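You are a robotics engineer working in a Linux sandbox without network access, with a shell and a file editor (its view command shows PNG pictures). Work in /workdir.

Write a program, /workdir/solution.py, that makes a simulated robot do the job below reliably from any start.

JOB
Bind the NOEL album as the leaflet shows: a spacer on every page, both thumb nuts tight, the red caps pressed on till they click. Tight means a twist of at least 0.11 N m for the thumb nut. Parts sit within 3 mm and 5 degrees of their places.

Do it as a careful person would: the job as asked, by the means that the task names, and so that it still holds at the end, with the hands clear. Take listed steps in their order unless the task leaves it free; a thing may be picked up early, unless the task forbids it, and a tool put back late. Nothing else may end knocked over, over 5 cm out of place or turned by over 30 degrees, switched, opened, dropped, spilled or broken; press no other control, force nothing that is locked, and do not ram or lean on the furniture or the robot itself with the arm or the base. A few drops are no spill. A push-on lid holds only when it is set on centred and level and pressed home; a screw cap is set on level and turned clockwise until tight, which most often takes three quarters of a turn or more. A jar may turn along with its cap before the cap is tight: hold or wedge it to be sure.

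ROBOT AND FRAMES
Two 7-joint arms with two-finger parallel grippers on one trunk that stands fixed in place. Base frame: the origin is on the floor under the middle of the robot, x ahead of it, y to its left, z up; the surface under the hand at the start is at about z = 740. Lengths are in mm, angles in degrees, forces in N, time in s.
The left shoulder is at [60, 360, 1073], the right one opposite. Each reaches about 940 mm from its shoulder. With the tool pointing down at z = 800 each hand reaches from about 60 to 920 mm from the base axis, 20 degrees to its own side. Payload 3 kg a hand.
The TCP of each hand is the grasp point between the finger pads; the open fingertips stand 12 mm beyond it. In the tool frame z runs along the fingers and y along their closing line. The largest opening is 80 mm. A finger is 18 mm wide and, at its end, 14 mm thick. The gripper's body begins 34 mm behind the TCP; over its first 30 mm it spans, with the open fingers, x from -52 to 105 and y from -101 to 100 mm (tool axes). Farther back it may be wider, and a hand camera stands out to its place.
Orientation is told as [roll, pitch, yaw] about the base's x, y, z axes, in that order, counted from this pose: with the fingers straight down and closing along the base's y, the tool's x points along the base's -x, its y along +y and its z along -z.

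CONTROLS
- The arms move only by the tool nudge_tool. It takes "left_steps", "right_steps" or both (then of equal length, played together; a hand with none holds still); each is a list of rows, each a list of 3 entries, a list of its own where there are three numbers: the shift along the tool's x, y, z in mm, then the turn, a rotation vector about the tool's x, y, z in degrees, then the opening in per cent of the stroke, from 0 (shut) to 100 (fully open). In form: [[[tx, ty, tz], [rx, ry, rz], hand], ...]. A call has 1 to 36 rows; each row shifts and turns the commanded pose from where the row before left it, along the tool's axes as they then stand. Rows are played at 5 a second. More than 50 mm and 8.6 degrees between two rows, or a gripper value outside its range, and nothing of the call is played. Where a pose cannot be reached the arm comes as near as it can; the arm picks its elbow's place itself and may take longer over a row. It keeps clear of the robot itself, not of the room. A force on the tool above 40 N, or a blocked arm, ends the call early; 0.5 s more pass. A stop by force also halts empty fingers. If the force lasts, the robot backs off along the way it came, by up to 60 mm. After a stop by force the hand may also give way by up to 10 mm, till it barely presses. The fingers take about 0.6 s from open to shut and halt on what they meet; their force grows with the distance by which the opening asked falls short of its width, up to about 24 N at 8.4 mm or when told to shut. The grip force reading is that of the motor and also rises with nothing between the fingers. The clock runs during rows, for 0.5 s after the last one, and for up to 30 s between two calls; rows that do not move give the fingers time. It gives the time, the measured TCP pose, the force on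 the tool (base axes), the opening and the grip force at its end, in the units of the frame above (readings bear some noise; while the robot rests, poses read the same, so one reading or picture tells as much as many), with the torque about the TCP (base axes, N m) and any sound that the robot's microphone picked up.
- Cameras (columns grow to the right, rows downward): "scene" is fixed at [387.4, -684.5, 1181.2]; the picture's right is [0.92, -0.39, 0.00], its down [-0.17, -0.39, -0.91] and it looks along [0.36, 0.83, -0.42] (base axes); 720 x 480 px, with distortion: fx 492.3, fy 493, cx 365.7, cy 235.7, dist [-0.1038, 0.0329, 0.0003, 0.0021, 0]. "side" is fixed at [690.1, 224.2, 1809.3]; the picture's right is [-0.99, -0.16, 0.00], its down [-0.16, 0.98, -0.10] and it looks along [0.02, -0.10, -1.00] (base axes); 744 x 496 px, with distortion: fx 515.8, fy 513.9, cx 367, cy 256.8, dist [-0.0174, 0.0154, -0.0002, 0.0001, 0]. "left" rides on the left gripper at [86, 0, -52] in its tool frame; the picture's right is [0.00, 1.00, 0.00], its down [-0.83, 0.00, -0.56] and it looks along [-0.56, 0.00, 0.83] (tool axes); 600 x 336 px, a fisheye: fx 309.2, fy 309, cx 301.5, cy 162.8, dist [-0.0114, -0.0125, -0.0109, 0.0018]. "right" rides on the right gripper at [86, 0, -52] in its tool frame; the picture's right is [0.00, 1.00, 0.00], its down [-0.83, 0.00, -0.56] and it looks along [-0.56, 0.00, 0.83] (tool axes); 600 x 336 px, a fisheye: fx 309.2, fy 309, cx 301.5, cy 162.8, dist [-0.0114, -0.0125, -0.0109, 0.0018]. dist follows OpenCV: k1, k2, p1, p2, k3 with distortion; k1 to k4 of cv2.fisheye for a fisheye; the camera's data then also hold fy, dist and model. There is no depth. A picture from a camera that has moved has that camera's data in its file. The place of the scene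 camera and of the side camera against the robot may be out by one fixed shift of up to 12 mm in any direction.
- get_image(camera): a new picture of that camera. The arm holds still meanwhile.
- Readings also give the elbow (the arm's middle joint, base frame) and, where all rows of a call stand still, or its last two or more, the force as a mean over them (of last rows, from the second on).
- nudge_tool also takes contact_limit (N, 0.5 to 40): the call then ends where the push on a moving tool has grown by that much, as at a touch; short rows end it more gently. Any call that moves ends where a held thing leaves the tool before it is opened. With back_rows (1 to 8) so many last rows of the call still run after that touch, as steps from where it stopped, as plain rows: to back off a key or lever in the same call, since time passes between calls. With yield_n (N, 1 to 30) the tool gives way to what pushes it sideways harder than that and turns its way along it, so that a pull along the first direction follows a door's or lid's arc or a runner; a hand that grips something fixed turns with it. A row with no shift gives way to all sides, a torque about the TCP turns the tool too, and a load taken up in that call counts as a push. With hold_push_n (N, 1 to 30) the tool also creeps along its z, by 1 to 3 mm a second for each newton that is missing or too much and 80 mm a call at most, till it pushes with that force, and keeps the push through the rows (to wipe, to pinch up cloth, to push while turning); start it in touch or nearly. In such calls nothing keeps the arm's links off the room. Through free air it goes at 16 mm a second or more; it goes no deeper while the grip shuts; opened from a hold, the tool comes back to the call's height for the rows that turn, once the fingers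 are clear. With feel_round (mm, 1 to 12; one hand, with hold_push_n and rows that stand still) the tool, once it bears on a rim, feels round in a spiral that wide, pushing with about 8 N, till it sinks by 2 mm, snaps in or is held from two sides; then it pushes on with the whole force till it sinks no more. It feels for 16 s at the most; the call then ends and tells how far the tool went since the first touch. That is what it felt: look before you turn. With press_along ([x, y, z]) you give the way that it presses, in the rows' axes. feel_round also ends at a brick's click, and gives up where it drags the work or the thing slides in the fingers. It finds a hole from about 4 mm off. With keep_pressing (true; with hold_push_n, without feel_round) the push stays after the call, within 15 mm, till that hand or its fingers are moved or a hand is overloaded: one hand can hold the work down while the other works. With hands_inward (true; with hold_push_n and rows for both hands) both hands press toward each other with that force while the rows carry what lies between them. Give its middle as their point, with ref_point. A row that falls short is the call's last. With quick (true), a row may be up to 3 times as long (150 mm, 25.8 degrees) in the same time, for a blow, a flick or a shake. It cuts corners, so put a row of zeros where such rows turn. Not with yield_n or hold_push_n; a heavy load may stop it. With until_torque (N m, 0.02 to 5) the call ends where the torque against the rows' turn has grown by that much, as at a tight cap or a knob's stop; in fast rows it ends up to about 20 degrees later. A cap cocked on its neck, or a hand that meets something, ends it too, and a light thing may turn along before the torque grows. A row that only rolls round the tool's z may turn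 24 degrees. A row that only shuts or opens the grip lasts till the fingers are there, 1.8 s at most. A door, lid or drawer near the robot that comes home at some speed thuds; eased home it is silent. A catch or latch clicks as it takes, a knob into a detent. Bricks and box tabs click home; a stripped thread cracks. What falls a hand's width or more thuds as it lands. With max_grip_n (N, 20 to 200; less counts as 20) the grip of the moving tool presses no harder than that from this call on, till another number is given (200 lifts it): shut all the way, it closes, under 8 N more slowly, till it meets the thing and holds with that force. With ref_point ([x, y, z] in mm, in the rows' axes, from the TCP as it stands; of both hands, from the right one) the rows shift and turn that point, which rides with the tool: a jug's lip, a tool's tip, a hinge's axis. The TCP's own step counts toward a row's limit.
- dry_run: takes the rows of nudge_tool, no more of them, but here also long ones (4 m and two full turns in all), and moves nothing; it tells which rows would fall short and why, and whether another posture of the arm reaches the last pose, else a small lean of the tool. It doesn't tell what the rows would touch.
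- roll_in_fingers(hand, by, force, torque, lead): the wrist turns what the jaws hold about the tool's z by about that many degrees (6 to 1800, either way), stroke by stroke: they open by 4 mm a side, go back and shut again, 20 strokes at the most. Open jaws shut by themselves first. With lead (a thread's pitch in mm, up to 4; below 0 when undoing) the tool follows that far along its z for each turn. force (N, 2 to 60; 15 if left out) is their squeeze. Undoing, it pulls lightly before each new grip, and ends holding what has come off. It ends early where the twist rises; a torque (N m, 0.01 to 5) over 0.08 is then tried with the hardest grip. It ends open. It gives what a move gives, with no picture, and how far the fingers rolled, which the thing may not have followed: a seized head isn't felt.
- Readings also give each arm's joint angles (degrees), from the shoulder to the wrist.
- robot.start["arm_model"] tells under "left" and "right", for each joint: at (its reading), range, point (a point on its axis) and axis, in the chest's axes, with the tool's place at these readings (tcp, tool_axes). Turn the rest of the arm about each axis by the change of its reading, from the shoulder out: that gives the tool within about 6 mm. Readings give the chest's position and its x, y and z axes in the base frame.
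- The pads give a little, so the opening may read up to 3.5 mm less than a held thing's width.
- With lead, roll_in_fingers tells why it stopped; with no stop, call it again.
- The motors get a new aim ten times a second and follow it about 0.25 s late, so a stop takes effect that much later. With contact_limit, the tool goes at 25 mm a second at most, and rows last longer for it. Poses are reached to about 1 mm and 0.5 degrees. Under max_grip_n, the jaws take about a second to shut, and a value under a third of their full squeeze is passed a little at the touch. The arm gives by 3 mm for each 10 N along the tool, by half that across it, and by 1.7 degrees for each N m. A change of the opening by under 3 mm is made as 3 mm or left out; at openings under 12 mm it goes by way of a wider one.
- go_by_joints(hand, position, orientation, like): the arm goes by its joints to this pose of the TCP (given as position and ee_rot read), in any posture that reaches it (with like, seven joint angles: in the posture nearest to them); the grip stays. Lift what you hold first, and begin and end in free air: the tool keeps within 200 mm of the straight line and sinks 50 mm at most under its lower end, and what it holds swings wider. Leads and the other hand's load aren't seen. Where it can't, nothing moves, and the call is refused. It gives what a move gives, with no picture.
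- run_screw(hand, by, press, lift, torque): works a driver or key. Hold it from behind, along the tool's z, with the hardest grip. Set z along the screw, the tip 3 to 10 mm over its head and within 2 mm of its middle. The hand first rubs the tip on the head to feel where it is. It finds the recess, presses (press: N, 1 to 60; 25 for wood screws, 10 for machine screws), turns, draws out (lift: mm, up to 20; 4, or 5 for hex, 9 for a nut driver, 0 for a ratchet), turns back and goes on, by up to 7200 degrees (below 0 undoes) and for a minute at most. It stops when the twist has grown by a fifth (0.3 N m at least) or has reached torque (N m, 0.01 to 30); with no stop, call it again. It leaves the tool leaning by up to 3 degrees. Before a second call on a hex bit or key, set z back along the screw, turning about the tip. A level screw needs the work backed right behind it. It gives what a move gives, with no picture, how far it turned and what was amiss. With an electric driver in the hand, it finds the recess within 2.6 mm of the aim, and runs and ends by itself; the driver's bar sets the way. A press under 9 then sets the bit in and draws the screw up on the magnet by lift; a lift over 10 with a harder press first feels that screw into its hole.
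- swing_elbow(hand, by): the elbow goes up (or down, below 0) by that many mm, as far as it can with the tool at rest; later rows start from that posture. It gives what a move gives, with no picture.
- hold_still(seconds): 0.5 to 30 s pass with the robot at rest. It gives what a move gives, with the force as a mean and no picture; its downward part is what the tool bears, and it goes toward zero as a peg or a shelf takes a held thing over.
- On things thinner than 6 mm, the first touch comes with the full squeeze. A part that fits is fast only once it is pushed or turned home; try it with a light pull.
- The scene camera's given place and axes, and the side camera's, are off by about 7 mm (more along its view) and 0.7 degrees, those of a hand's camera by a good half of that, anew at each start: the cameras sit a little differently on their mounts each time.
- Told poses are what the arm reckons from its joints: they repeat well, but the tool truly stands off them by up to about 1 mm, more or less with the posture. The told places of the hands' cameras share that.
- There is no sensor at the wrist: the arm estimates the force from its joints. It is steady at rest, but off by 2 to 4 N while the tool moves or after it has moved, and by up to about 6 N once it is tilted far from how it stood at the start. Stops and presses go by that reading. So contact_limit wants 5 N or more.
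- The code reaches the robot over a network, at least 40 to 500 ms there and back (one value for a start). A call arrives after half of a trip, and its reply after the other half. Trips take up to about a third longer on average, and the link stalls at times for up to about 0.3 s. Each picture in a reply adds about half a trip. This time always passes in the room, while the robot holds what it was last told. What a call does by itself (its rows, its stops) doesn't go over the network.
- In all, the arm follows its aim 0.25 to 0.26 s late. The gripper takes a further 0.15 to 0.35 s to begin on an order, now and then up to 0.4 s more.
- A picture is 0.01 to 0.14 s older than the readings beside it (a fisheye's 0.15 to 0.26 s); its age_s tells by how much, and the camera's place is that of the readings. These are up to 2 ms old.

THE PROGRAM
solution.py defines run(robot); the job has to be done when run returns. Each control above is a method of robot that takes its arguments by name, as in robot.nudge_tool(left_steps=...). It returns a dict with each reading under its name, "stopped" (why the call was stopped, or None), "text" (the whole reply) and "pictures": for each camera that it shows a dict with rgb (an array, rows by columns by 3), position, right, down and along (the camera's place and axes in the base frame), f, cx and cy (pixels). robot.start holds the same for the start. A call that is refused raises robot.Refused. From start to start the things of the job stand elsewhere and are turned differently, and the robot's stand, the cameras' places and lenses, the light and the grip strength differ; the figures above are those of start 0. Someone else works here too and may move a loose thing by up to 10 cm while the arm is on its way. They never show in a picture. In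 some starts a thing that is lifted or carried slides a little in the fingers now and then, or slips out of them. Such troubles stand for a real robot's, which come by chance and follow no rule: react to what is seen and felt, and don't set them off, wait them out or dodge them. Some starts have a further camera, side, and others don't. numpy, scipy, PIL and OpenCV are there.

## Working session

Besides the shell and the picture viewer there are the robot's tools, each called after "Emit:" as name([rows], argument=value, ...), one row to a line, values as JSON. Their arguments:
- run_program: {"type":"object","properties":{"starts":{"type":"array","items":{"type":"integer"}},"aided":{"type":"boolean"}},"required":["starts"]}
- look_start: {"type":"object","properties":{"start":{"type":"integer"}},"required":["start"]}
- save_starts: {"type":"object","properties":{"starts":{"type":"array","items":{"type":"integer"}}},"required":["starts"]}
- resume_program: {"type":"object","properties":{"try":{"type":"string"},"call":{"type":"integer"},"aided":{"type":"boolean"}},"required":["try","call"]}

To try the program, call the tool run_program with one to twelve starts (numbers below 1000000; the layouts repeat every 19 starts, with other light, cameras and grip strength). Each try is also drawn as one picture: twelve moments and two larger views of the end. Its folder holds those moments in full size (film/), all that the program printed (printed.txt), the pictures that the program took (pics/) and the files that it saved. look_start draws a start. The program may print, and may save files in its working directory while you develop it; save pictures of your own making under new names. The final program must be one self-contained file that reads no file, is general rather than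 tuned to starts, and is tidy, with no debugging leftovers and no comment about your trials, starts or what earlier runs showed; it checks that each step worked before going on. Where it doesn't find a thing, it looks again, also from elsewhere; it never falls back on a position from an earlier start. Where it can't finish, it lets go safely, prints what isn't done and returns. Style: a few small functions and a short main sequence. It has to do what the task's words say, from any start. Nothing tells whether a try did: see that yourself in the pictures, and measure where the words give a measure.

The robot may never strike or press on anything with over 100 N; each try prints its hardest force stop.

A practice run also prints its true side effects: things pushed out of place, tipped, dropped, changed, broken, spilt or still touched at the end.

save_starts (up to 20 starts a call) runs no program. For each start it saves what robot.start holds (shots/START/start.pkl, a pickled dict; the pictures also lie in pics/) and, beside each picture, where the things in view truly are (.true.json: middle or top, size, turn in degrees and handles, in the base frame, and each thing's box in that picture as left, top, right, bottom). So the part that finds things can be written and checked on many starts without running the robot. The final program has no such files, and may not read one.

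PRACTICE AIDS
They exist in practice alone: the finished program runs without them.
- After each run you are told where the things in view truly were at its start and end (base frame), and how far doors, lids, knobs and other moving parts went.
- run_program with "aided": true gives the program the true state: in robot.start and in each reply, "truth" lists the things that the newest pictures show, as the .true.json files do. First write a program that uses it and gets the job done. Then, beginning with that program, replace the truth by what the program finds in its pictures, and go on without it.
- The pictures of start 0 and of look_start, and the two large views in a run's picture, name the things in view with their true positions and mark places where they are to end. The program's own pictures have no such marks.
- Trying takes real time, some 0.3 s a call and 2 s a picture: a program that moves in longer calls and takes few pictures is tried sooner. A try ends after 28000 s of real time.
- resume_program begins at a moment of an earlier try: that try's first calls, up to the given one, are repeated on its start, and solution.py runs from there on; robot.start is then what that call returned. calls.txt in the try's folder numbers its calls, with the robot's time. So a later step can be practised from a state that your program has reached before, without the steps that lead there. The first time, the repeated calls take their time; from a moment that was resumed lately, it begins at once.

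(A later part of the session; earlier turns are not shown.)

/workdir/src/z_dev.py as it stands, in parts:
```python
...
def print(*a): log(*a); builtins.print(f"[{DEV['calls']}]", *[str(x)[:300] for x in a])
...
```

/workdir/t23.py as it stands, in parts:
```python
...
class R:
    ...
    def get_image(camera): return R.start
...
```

```bash
cd /workdir && cat src/c_hand.py
```

```text
# ------------------------------------------------------------------ the hands

ARM, WRIST, OFFSET = 719.4, 207.0, 88.0  # shoulder to wrist; wrist to TCP along and across the tool
FINGER = 12.0                            # the fingertips stand this far beyond the TCP
CAMERA = (86.2, 0, -51.6)                # the camera's place on the tool


class Hand:
    """One arm with its gripper and its camera."""

    def __init__(self, robot, name):
        self.robot, self.name = robot, name
        self.side = 1 if name == "left" else -1
        self.shoulder = np.add(robot.start["chest position"], robot.start["arm_model"][name]["point"][0])
        self.mount, self.gains, self.rise, self.bias = np.eye(4), np.ones(3), 0.0, np.zeros(3)
        self.squint = np.eye(4)  # from the board as this hand alone sees it to the board as both do
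        self.opening, self.parked, self.clicks = 80.0, False, 0
        self.read(robot.start)

    def read(self, reply):
        self.reply = reply
        pose = shift(*reply[self.name + "_position"])
        pose[:3, :3] = Rotation.from_euler("xyz", reply[self.name + "_ee_rot"], degrees=True).as_matrix()
        self.pose = shift(*self.bias + [0, 0, self.rise]) @ pose @ DOWN
        self.width = reply[self.name + "_width"]
        self.force = np.array(reply[self.name + "_force"])
        self.clicks += any(sound in reply["text"] for sound in ("snap", "click"))
        return reply["stopped"]

    def look(self):
        """Take a picture, and bring the tool's reading into line with the camera's."""
        picture = self.robot.get_image(camera=self.name)["pictures"][self.name]
        camera = shift(*np.add(picture["position"], [0, 0, self.rise]))
        camera[:3, :3] = Rotation.from_matrix(np.c_[picture["right"], picture["down"], picture["along"]]).as_matrix()
        miss = camera[:3, 3] - carry(self.pose, CAMERA)
        self.bias, self.pose = self.bias + miss, shift(*miss) @ self.pose
        picture = {**picture, "rgb": np.minimum(picture["rgb"] * self.gains, 255).astype(np.uint8)}
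        return View(picture, camera @ self.mount, self.pose, self.width)

    def heading(self, point):
        """The direction from the shoulder to a point."""
        return np.degrees(np.arctan2(point[1] - self.shoulder[1], point[0] - self.shoulder[0]))

    def twist(self, pose):
        """How far the last joint stands from the middle of its range, which is 164 either way."""
        return wrap(lean_and_yaw(pose @ DOWN)[1] - self.heading(pose[:3, 3]) + 45 * self.side)

    def slack(self, pose):
        """By how much the arm is longer than this pose needs."""
        to_shoulder = self.shoulder + [0, 0, self.rise] - carry(pose, [0, 0, -WRIST])
        along = to_shoulder @ pose[:3, 2]
        return ARM - np.hypot(along, np.sqrt(to_shoulder @ to_shoulder - along ** 2) - OFFSET)

    def can(self, pose, leeway=0.0):
        """Whether the arm's length, its wrist and the other, parked hand allow a pose."""
        wrist = abs(self.twist(pose)) + max(0, tilt_of(pose @ DOWN) - 8) / 2
        crossing = -self.side * pose[1, 3]
        return self.slack(pose) >= 6 - 2 * leeway and wrist <= 156 + 4 * leeway and crossing < 205 + 5 * leeway

    def leaning(self, pose, pivot=None, most=12.0):
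        """The pose, leant about the pivot toward the shoulder as far as the arm's length asks."""
        pivot = pose[:3, 3] if pivot is None else pivot
        axis = carry(spin(z=self.heading(pivot)), [0, -1, 0])
        for angle in np.arange(0, most + 0.1, 0.25):
            leant = about(pivot, spin(*axis * angle)) @ pose
            if self.slack(leant) >= 6:
                break
        return leant

    def path(self, start, goal, pace):
        """Poses on a straight line, turning the way that the wrist allows."""
        (lean0, yaw0), (lean1, _) = lean_and_yaw(start @ DOWN), lean_and_yaw(goal @ DOWN)
        turn = (self.twist(goal) + self.heading(goal[:3, 3])) - (self.twist(start) + self.heading(start[:3, 3]))
        way = goal[:3, 3] - start[:3, 3]
        count = int(np.ceil(max(norm(way) / pace, np.hypot(turn, norm(lean1 - lean0)) / 7.5, 1e-6)))
        shares = np.arange(1, count + 1) / count
        if count > 2:
            shares = np.r_[0.4 / count, shares[:-1], 1 - 0.4 / count, 1]
        return [shift(*start[:3, 3] + s * way) @ spin(*lean0 + s * (lean1 - lean0)) @ spin(z=yaw0 + s * turn) @ DOWN
                for s in shares]

    def play(self, poses, **options):
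        """Run through the poses. Gives the reason if that ended early."""
        poses = [self.pose] + list(poses)
        sixes = [six_of(inv(a) @ b).round(3).tolist() for a, b in zip(poses, poses[1:])]
        rows = [[six[:3], six[3:], self.opening / 0.8] for six in sixes]
        for i in range(0, len(rows), 36):
            if self.read(self.robot.nudge_tool(**{self.name + "_steps": rows[i:i + 36]}, **options)):
                break
        return self.reply["stopped"]

    def move(self, *goals, pace=40.0, rest=0):
        poses = [self.pose]
        for goal in goals:
            poses += self.path(poses[-1], goal, pace)
        if self.play(poses[1:] + poses[-1:] * rest):
            raise Trouble(self.reply["stopped"])
        if norm(self.pose[:3, 3] - poses[-1][:3, 3]) > 8:
            raise Trouble(f"the {self.name} hand fell short of its goal")

    def feel(self, goal, limit=8.0, pace=4.0, rest=2):
        """Move slowly toward the goal. Tells whether something was touched on the way."""
        poses = self.path(self.pose, goal, pace)
        return bool(self.play(poses + poses[-1:] * rest, contact_limit=limit))

    def lift(self, height, pace=12.0):
        self.move(shift(z=height) @ self.pose, pace=pace, rest=2)

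    def draw(self, height):
        """Rise gently. Tells whether that went freely."""
        return not self.feel(shift(z=height) @ self.pose, 15, pace=5)

    def travel(self, goal, height):
        """Go to the goal by way of a height, and come to rest there."""
        way = [shift(z=height - pose[2, 3]) @ pose for pose in (self.pose, goal) if pose[2, 3] < height - 1]
        self.move(*way, goal, rest=2)

    def settle(self, point, target, within=0.4):
        """Shift until a point that rides with the tool stands at the target, or something is in the way."""
        before = np.inf
        for _ in range(4):
            miss = target - carry(self.pose, point)
            if (norm(miss[:2]) < within and abs(miss[2]) < 2 * within) or norm(miss) > max(1.2, 0.8 * before):
                break
            self.move(shift(*miss) @ self.pose, rest=1)
            before = norm(miss)

    def grip(self, opening):
        self.opening = float(np.clip(opening, 0, 80))
        self.play([self.pose])

    def holds(self, width):
        return -4 < self.width - width < 2

    def bearing(self, depth):
        """The shift with which the tool bears straight down; under load the arm also gives outward."""
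        return shift(*depth * carry(spin(z=self.heading(self.pose[:3, 3])), [-0.5, 0, -1]))

    def push(self, force):
        """Press straight down until something clicks or the force is reached, and ease off. Tells whether it clicked."""
        start, clicks, asked = self.pose[:3, 3], self.clicks, np.zeros(3)
        for _ in range(18):
            change = shift(*(start - self.pose[:3, 3]) * [0.5, 0.5, 0]) @ self.bearing(2)
            asked += change[:3, 3]
            if self.play([change @ self.pose] * 3):
                raise Trouble(self.reply["stopped"])
            if self.clicks > clicks or self.force[2] > force:
                break
        strain = asked + (start - self.pose[:3, 3]) * [0, 0, 1]
        self.play([shift(*-share * strain) @ self.pose for share in (0.25, 0.5, 0.75, 1, 1)])
        return self.clicks > clicks

    def screw(self, axis, angle, **options):
        """Turn clockwise down a thread, bearing lightly on it. Tells whether the turn ended early."""
        self.play([self.bearing(1.1) @ self.pose] * 3)
        return self.play([axis @ shift(z=-LEAD * a / 360) @ spin(z=-a) @ inv(axis) @ self.pose
                          for a in np.arange(7.5, angle + 1, 7.5)], **options)

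    def park(self):
        if not self.parked:
            self.travel(frame((560, 460 * self.side, 930), -30 * self.side) @ DOWN, 850)
        self.parked = True


@functools.cache
def underside(width, opening):
    """Points of the hand that face the table, for the fingers' sweep from an opening to a width."""
    def patch(xs, ys, z, spacing):
        return list(itertools.product(*[np.linspace(*r, int(np.ptp(r) / spacing) + 2) for r in (xs, ys)], [z]))

    points = patch((-9, 9), (width / 2, opening / 2 + 14), FINGER, 3)
    points += patch((-13, 13), (width / 2 + 7, opening / 2 + 29), -8, 5)
    points += patch((-30, 30), (0, 100), -34, 7) + patch((-52, -30), (0, 40), -41, 7)
    points += patch((30, 93), (0, 30), -45, 7) + patch((110, 110), (0, 30), -69, 7)
    return np.vstack([points, np.multiply(points, [1, -1, 1])])


def find_board(views):
    """The middle of the board, which is bluer and darker than the table round it, turned along its length."""
    votes = weights = 0
    for view in views:
        image, valid, points = view.plan(frame((750, 0, BOARD_TOP)), (400, 800), 4)
        merit = 2 * blueness(image) - np.log(image.mean(2) + 8)
        merit = np.clip((merit - np.percentile(merit[valid], 30)) / np.ptp(np.percentile(merit[valid], [30, 90])), 0, 1)
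        weight = valid / norm(points - view.camera[:3, 3], axis=2) ** 2
        votes, weights = votes + weight * (merit - 0.4), weights + weight
    best = []
    for yaw in range(-135, -44, 3):
        inner, whole, outer = (cv2.fillConvexPoly(np.zeros((261, 261), np.float32), cv2.boxPoints(
            ((130, 130), np.add(BOARD_SIZE[::-1], rim) / 4, -yaw)).round().astype(np.int32), 1) for rim in (-60, 0, 60))
        kernel = 2 * whole - inner - outer + 0.2 * whole
        score = cv2.filter2D((votes / (weights + 1e-12)).astype(np.float32), -1, kernel, borderType=cv2.BORDER_CONSTANT)
        best.append((score.max(), tuple(points.reshape(-1, 3)[score.argmax()]), yaw))
    return frame(*max(best)[1:])


def calibrate(hand, spot):
    """Find the camera's true seat on the hand, and the board's height, from the grid around spot."""
    sightings, lattice, guess = [], spot, np.zeros(12)

    def misses(x):
        grid, mount = lattice @ step(x[6:]), step(x[:6])
        return np.concatenate([(view.project(carry(grid, nodes), view.camera @ mount) - pixels).ravel()
                               for view, nodes, pixels in sightings] + [x * [0.1, 0.1, 0.1, 1, 1, 1, 0, 0, 0.02, 3, 3, 0]])

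    for turn, pitch in ((0, 0), (45, 25), (90, 0), (135, -10), (170, 25)):
        goal = frame(spot[:3, 3] + [0, 0, 85], hand.heading(spot[:3, 3]) - hand.side * turn) @ spin(y=pitch) @ DOWN
        hand.travel(goal, 830)
        if not sightings:
            hand.gains = hand.gains * colour_gains(hand.look(), spot)
        told = hand.look()
        view = View(told.lens, told.camera @ step(guess[:6]), told.tool, hand.width)
        points = crossings(view, lattice @ step(guess[6:]))
        if len(points) < 8:
            continue
        if not sightings:
            lattice = first_lattice(view, points, lattice)
        pixels = view.project(points)
        local = carry(inv(lattice @ step(guess[6:])), view.onto(pixels, (lattice @ step(guess[6:]))[2, 3]))
        phase = np.angle(np.exp(2j * np.pi * local / GRID).mean(0)) * GRID / (2 * np.pi)
        sightings.append((told, np.round((local - phase) / GRID) * GRID * [1, 1, 0], pixels))
        result = optimize.least_squares(misses, guess, loss="cauchy", f_scale=0.7)
        guess = result.x
    if len(sightings) < 4 or np.median(np.abs(result.fun)) > 0.6:
        raise Trouble(f"the {hand.name} camera could not be calibrated")
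    hand.mount = hand.mount @ step(guess[:6])
    hand.rise += BOARD_TOP - (lattice @ step(guess[6:]))[2, 3]
    hand.read(hand.reply)
    return yaw_of(lattice @ step(guess[6:]))


def first_lattice(view, points, rough):
    """The grid's height, direction and one of its crossings, from the steps between crossings."""
    steps = (points[:, None] - points)[..., :2].reshape(-1, 2)
    steps = steps[np.abs(norm(steps, axis=1) / GRID - 1) < 0.22]
    if len(steps) < 8:
        raise Trouble("the board's grid is not in view")
    eye = view.camera[:3, 3]
    points = eye + (points - eye) * GRID / np.median(norm(steps, axis=1))
    yaw = yaw_of(rough) + np.median(wrap(4 * (np.degrees(np.arctan2(steps[:, 1], steps[:, 0])) - yaw_of(rough)))) / 4
    pose = frame(points.mean(0), yaw)
    phase = np.angle(np.exp(2j * np.pi * carry(inv(pose), points) / GRID).mean(0))
    return pose @ shift(*phase[:2] * GRID / (2 * np.pi))
```

```bash
cd /workdir && cat > solution.py <<'E'
import numpy as np
def run(robot):
    seen = {}
    for pos, rot in (([779, 110, 850], [0, 0, -90]), ([779, 30, 850], [0, 0, -90]), ([838, 90, 850], [0, 0, -90]), ([770, 70, 830], [0, 0, 0]), ([760, 60, 960], [0, 0, 0])):
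        try:
            robot.go_by_joints(hand="left", position=pos, orientation=rot)
        except robot.Refused as e:
            print("refused", pos, e); continue
        robot.hold_still(seconds=0.6)
        r = robot.get_image(camera="left")
        for t in (r["truth"]["things"] if isinstance(r["truth"], dict) else r["truth"]):
            seen[(t["name"], tuple(t.get("centre", ())))] = (t.get("yaw"), t.get("tilt"), t.get("foot_top_z"))
    for k, v in seen.items():
        if "towel" not in k[0]: print(k, v)
E
```

```text
(no output)
```

Emit:
resume_program(try="043_start142", call=710, aided=true)

```text
start 142: the program ran to its end; ended at 1310 s after 13 calls; force stops 0; side effects: none; picture: runs/044_start142/film.png
truly, at the start (base frame, mm): album page middle [840.0, 320.0, 756.0], turned -90.0 degrees; spacer strip middle [680.0, 125.0, 755.0], turned -90.0 degrees; album page middle [840.0, -240.0, 756.0], turned -90.0 degrees; spacer strip middle [680.0, 65.0, 755.0], turned -90.0 degrees; album page middle [750.0, 305.0, 756.0], turned -90.0 degrees; spacer strip middle [680.0, 5.0, 755.0], turned -90.0 degrees; album page middle [750.0, -225.0, 756.0], turned -90.0 degrees; spacer strip middle [680.0, -55.0, 755.0], turned -90.0 degrees; plaid front cover middle [655.0, 285.0, 758.0], turned -90.0 degrees; label plate middle [655.0, -170.0, 754.0], turned -90.0 degrees; thumb nut middle [742.0, -59.0, 752.0], turned -151.0 degrees; brad cap middle [728.0, -105.0, 750.0], turned -135.0 degrees; thumb nut middle [615.0, -291.0, 752.0], turned 131.0 degrees; brad cap middle [650.0, -357.0, 750.0], turned 134.0 degrees; project board middle [750.0, 35.0, 746.0], turned -90.0 degrees; album back cover middle [810.0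, 35.0, 765.0], turned -90.0 degrees
truly, at the end (base frame, mm): album page middle [808.0, 39.0, 752.0], turned -89.0 degrees; spacer strip middle [808.0, 141.0, 753.0], turned -89.0 degrees; album page middle [808.0, 55.0, 759.0], turned -90.0 degrees; spacer strip middle [808.0, 141.0, 760.0], turned -90.0 degrees; album page middle [807.0, 71.0, 765.0], turned -91.0 degrees; spacer strip middle [808.0, 141.0, 766.0], turned -91.0 degrees; album page middle [806.0, 87.0, 771.0], turned -91.0 degrees; spacer strip middle [808.0, 141.0, 773.0], turned -92.0 degrees; plaid front cover middle [806.0, 103.0, 780.0], turned -92.0 degrees; label plate middle [806.0, 88.0, 779.0], turned -91.0 degrees; thumb nut middle [787.0, 141.0, 784.0], turned -38.0 degrees; brad cap middle [806.0, 109.0, 785.0], turned 163.0 degrees; thumb nut middle [829.0, 141.0, 784.0], turned -137.0 degrees; brad cap middle [805.0, 67.0, 785.0], turned 68.0 degrees; project board middle [749.0, 36.0, 746.0], turned -90.0 degrees; album back cover middle [808.0, 37.0, 765.0], turned -90.0 degrees
refused [838, 90, 850] it found no way there; nothing moved
('album page', (808.0, 39.0, 752.0)) (-89.0, 0, [749.0, 755.0])
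('spacer strip', (808.0, 141.0, 753.0)) (-89.0, 0, [751.0, 755.0])
('album page', (808.0, 55.0, 759.0)) (-90.0, 0, [755.0, 762.0])
('spacer strip', (808.0, 141.0, 760.0)) (-90.0, 0, [758.0, 762.0])
('album page', (807.0, 71.0, 765.0)) (-91.0, 0, [762.0, 768.0])
('spacer strip', (808.0, 141.0, 766.0)) (-91.0, 0, [764.0, 768.0])
('album page', (806.0, 87.0, 771.0)) (-91.0, 0, [768.0, 775.0])
('spacer strip', (808.0, 141.0, 773.0)) (-92.0, 0, [771.0, 775.0])
('plaid front cover', (806.0, 103.0, 780.0)) (-92.0, 0, [775.0, 785.0])
('label plate', (806.0, 88.0, 779.0)) (-91.0, 0, [778.0, 780.0])
('thumb nut', (787.0, 141.0, 784.0)) (-38.0, 0, [778.0, 790.0])
('brad cap', (806.0, 109.0, 785.0)) (163.0, 0, [780.0, 789.0])
('thumb nut', (829.0, 141.0, 784.0)) (-137.0, 0, [778.0, 790.0])
('brad cap', (805.0, 67.0, 785.0)) (68.0, 0, [780.0, 789.0])
('album back cover', (808.0, 37.0, 765.0)) (-90.0, 0, [746.0, 784.0])
('project board', (749.0, 36.0, 746.0)) (-90.0, 0, [740.0, 753.0])
```

Emit:
resume_program(try="043_start139", call=613, aided=true)

```text
start 139: the program ran to its end; ended at 1215 s after 13 calls; force stops 0; side effects: none; picture: runs/045_start139/film.png
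truly, at the start (base frame, mm): album page middle [840.0, 320.0, 756.0], turned -90.0 degrees; spacer strip middle [680.0, 125.0, 755.0], turned -90.0 degrees; album page middle [840.0, -240.0, 756.0], turned -90.0 degrees; spacer strip middle [680.0, 65.0, 755.0], turned -90.0 degrees; album page middle [750.0, 305.0, 756.0], turned -90.0 degrees; spacer strip middle [680.0, 5.0, 755.0], turned -90.0 degrees; album page middle [750.0, -225.0, 756.0], turned -90.0 degrees; spacer strip middle [680.0, -55.0, 755.0], turned -90.0 degrees; plaid front cover middle [655.0, 285.0, 758.0], turned -90.0 degrees; label plate middle [655.0, -170.0, 754.0], turned -90.0 degrees; thumb nut middle [576.0, -358.0, 746.0], turned 123.0 degrees; brad cap middle [745.0, -79.0, 750.0], turned -11.0 degrees; thumb nut middle [728.0, -413.0, 746.0], turned 103.0 degrees; brad cap middle [759.0, -124.0, 750.0], turned -3.0 degrees; project board middle [750.0, 35.0, 746.0], turned -90.0 degrees; album back cover middle [810.0, 35.0, 765.0], turned -90.0 degrees
truly, at the end (base frame, mm): album page middle [809.0, 38.0, 754.0], turned -91.0 degrees; spacer strip middle [810.0, 140.0, 754.0], turned -91.0 degrees; album page middle [809.0, 54.0, 760.0], turned -91.0 degrees; spacer strip middle [810.0, 140.0, 760.0], turned -91.0 degrees; album page middle [809.0, 71.0, 766.0], turned -91.0 degrees; spacer strip middle [810.0, 140.0, 767.0], turned -92.0 degrees; album page middle [809.0, 87.0, 773.0], turned -91.0 degrees; spacer strip middle [810.0, 141.0, 773.0], turned -91.0 degrees; plaid front cover middle [809.0, 102.0, 781.0], turned -93.0 degrees; label plate middle [808.0, 88.0, 780.0], turned -93.0 degrees; thumb nut middle [789.0, 141.0, 784.0], turned -10.0 degrees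; brad cap middle [807.0, 66.0, 786.0], turned -85.0 degrees; thumb nut middle [831.0, 140.0, 784.0], turned -40.0 degrees; brad cap middle [809.0, 108.0, 786.0], turned -85.0 degrees; album back cover middle [809.0, 36.0, 767.0], turned -91.0 degrees; project board middle [749.0, 36.0, 746.0], turned -90.0 degrees
refused [838, 90, 850] it found no way there; nothing moved
('album page', (809.0, 38.0, 754.0)) (-91.0, 1, [749.0, 759.0])
('spacer strip', (810.0, 140.0, 754.0)) (-91.0, 1, [751.0, 756.0])
('album page', (809.0, 54.0, 760.0)) (-91.0, 1, [755.0, 765.0])
('spacer strip', (810.0, 140.0, 760.0)) (-91.0, 1, [758.0, 762.0])
('album page', (809.0, 71.0, 766.0)) (-91.0, 1, [762.0, 771.0])
('spacer strip', (810.0, 140.0, 767.0)) (-92.0, 1, [764.0, 769.0])
('album page', (809.0, 87.0, 773.0)) (-91.0, 1, [768.0, 777.0])
('spacer strip', (810.0, 141.0, 773.0)) (-91.0, 1, [771.0, 775.0])
('plaid front cover', (809.0, 102.0, 781.0)) (-93.0, 1, [775.0, 787.0])
('label plate', (808.0, 88.0, 780.0)) (-93.0, 1, [778.0, 781.0])
('thumb nut', (789.0, 141.0, 784.0)) (-10.0, 1, [778.0, 790.0])
('brad cap', (807.0, 66.0, 786.0)) (-85.0, 1, [782.0, 791.0])
('thumb nut', (831.0, 140.0, 784.0)) (-40.0, 1, [778.0, 790.0])
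('brad cap', (809.0, 108.0, 786.0)) (-85.0, 1, [781.0, 790.0])
('album back cover', (809.0, 36.0, 767.0)) (-91.0, 1, [746.0, 788.0])
('project board', (749.0, 36.0, 746.0)) (-90.0, 0, [740.0, 753.0])
```

```bash
cd /workdir && cp final_043.py solution.py && ls runs | tail -3
```

```text
043_start148
044_start142
045_start139
```

```bash
cd /workdir && cmp solution.py final_043.py && echo same && cmp solution.py runs/043_start139/solution.py && echo same_as_run; python3 - <<'E'
import json,glob
from PIL import Image
calls=[l.split() for l in open('runs/043_start139/calls.txt')]
pics=sorted(p for p in glob.glob('runs/043_start139/pics/*.png') if '/000_' not in p)
gi=[c for c in calls if c[-1]=='get_image']
print(len(pics),len(gi))
print(' '.join(f"{p.split('/')[-1][:3]}={c[0]}" for p,c in list(zip(pics,gi))[-62:]))
fs=sorted(glob.glob('runs/045_start139/pics/*left.png')); print(fs)
o=Image.new('RGB',(1200,672))
for i,f in enumerate(fs[-4:]): o.paste(Image.open(f).convert('RGB'),((i%2)*600,(i//2)*336))
o.save('v.png')
E
```

```text
same
same_as_run
146 146
339=297 342=300 349=306 352=309 362=318 365=321 374=330 378=333 384=339 387=342 397=351 400=354 408=362 412=365 418=371 421=374 431=383 434=386 438=390 441=393 447=399 452=403 455=406 461=412 463=414 470=420 473=423 479=429 482=432 490=439 493=442 502=451 505=454 513=461 516=464 525=473 528=476 535=482 538=485 544=491 547=494 554=501 558=504 570=516 582=528 589=534 591=536 596=541 599=544 603=548 606=551 609=554 613=558 616=561 623=567 627=571 630=574 645=589 647=591 651=595 654=598 667=610
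['runs/045_start139/pics/674_left.png', 'runs/045_start139/pics/677_left.png', 'runs/045_start139/pics/681_left.png', 'runs/045_start139/pics/684_left.png']
```

View /workdir/v.png

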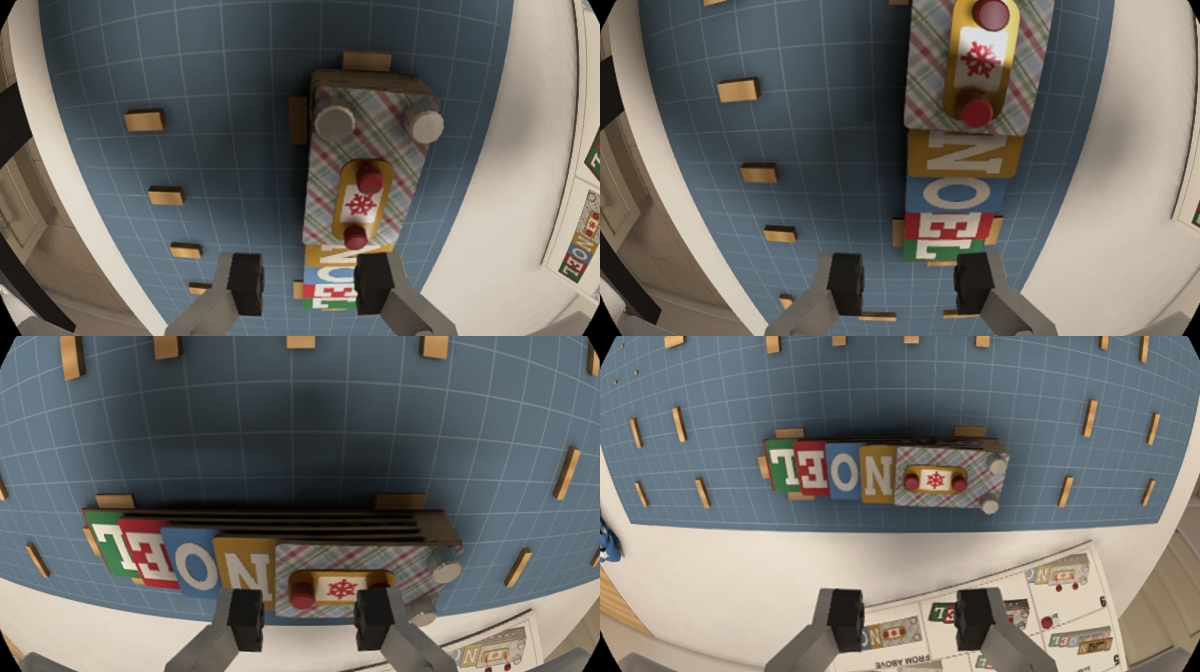

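```bash
cd /workdir && cat > solution.py <<'E'
def run(robot):
    seen = {}
    for cam in ("left", "side"):
        try:
            r = robot.get_image(camera=cam)
        except robot.Refused as e:
            continue
        for t in (r["truth"]["things"] if isinstance(r["truth"], dict) else r["truth"]):
            seen[(t["name"], tuple(t.get("centre", ())))] = (t.get("yaw"), t.get("tilt"), t.get("foot_top_z"))
    for k, v in seen.items():
        if "back" in k[0] or "front" in k[0]: print(k, v)
E
sed -n 510,530p runs/043_start139/calls.txt | tr '\n' ';'
```

```text
510 1022.4 s nudge_tool;511 1024.6 s nudge_tool;512 1025.7 s nudge_tool;513 1027.8 s nudge_tool;514 1035.8 s nudge_tool;515 1037.1 s nudge_tool;516 1037.2 s get_image;517 1042.8 s nudge_tool;518 1045.6 s nudge_tool;519 1047.9 s nudge_tool;520 1049.2 s nudge_tool;521 1051.2 s nudge_tool;522 1052.9 s nudge_tool;523 1054.4 s nudge_tool;524 1056.2 s nudge_tool;525 1057.3 s nudge_tool;526 1059.5 s nudge_tool;527 1062.8 s nudge_tool;528 1063.0 s get_image;529 1064.5 s nudge_tool;530 1066.8 s nudge_tool;
```

Emit:
resume_program(try="043_start139", call=516, aided=true)

```text
start 139: the program ran to its end; ended at 1038 s after 2 calls; force stops 0; side effects: none; picture: runs/046_start139/film.png
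truly, at the start (base frame, mm): album page middle [840.0, 320.0, 756.0], turned -90.0 degrees; spacer strip middle [680.0, 125.0, 755.0], turned -90.0 degrees; album page middle [840.0, -240.0, 756.0], turned -90.0 degrees; spacer strip middle [680.0, 65.0, 755.0], turned -90.0 degrees; album page middle [750.0, 305.0, 756.0], turned -90.0 degrees; spacer strip middle [680.0, 5.0, 755.0], turned -90.0 degrees; album page middle [750.0, -225.0, 756.0], turned -90.0 degrees; spacer strip middle [680.0, -55.0, 755.0], turned -90.0 degrees; plaid front cover middle [655.0, 285.0, 758.0], turned -90.0 degrees; label plate middle [655.0, -170.0, 754.0], turned -90.0 degrees; thumb nut middle [576.0, -358.0, 746.0], turned 123.0 degrees; brad cap middle [745.0, -79.0, 750.0], turned -11.0 degrees; thumb nut middle [728.0, -413.0, 746.0], turned 103.0 degrees; brad cap middle [759.0, -124.0, 750.0], turned -3.0 degrees; project board middle [750.0, 35.0, 746.0], turned -90.0 degrees; album back cover middle [810.0, 35.0, 765.0], turned -90.0 degrees
truly, at the end (base frame, mm): album page middle [808.0, 38.0, 754.0], turned -91.0 degrees; spacer strip middle [810.0, 140.0, 754.0], turned -91.0 degrees; album page middle [809.0, 54.0, 760.0], turned -91.0 degrees; spacer strip middle [810.0, 140.0, 760.0], turned -91.0 degrees; album page middle [809.0, 71.0, 766.0], turned -91.0 degrees; spacer strip middle [810.0, 141.0, 767.0], turned -92.0 degrees; album page middle [810.0, 87.0, 773.0], turned -91.0 degrees; spacer strip middle [810.0, 141.0, 773.0], turned -91.0 degrees; plaid front cover middle [808.0, 102.0, 781.0], turned -94.0 degrees; label plate middle [654.0, -169.0, 754.0], turned -90.0 degrees; thumb nut middle [789.0, 141.0, 784.0], turned -10.0 degrees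; brad cap middle [744.0, -78.0, 750.0], turned -11.0 degrees; thumb nut middle [831.0, 140.0, 784.0], turned -40.0 degrees; brad cap middle [758.0, -123.0, 750.0], turned -3.0 degrees; tea towel middle [922.0, -545.0, 761.0], its own corners [[1002.0, -654.0, 748.0], [925.0, -631.0, 748.0], [803.0, -464.0, 741.0], [987.0, -578.0, 773.0]], 20% lying open; project board middle [749.0, 36.0, 746.0], turned -90.0 degrees
('plaid front cover', (808.0, 102.0, 781.0)) (-94.0, 1, [775.0, 787.0])
```

```bash
cd /workdir && cp solution.py probe2.py && cp final_043.py solution.py
```

```text
(no output)
```

```bash
cd /workdir && cmp solution.py runs/043_start139/solution.py && echo "final in place"
```

```text
final in place
```

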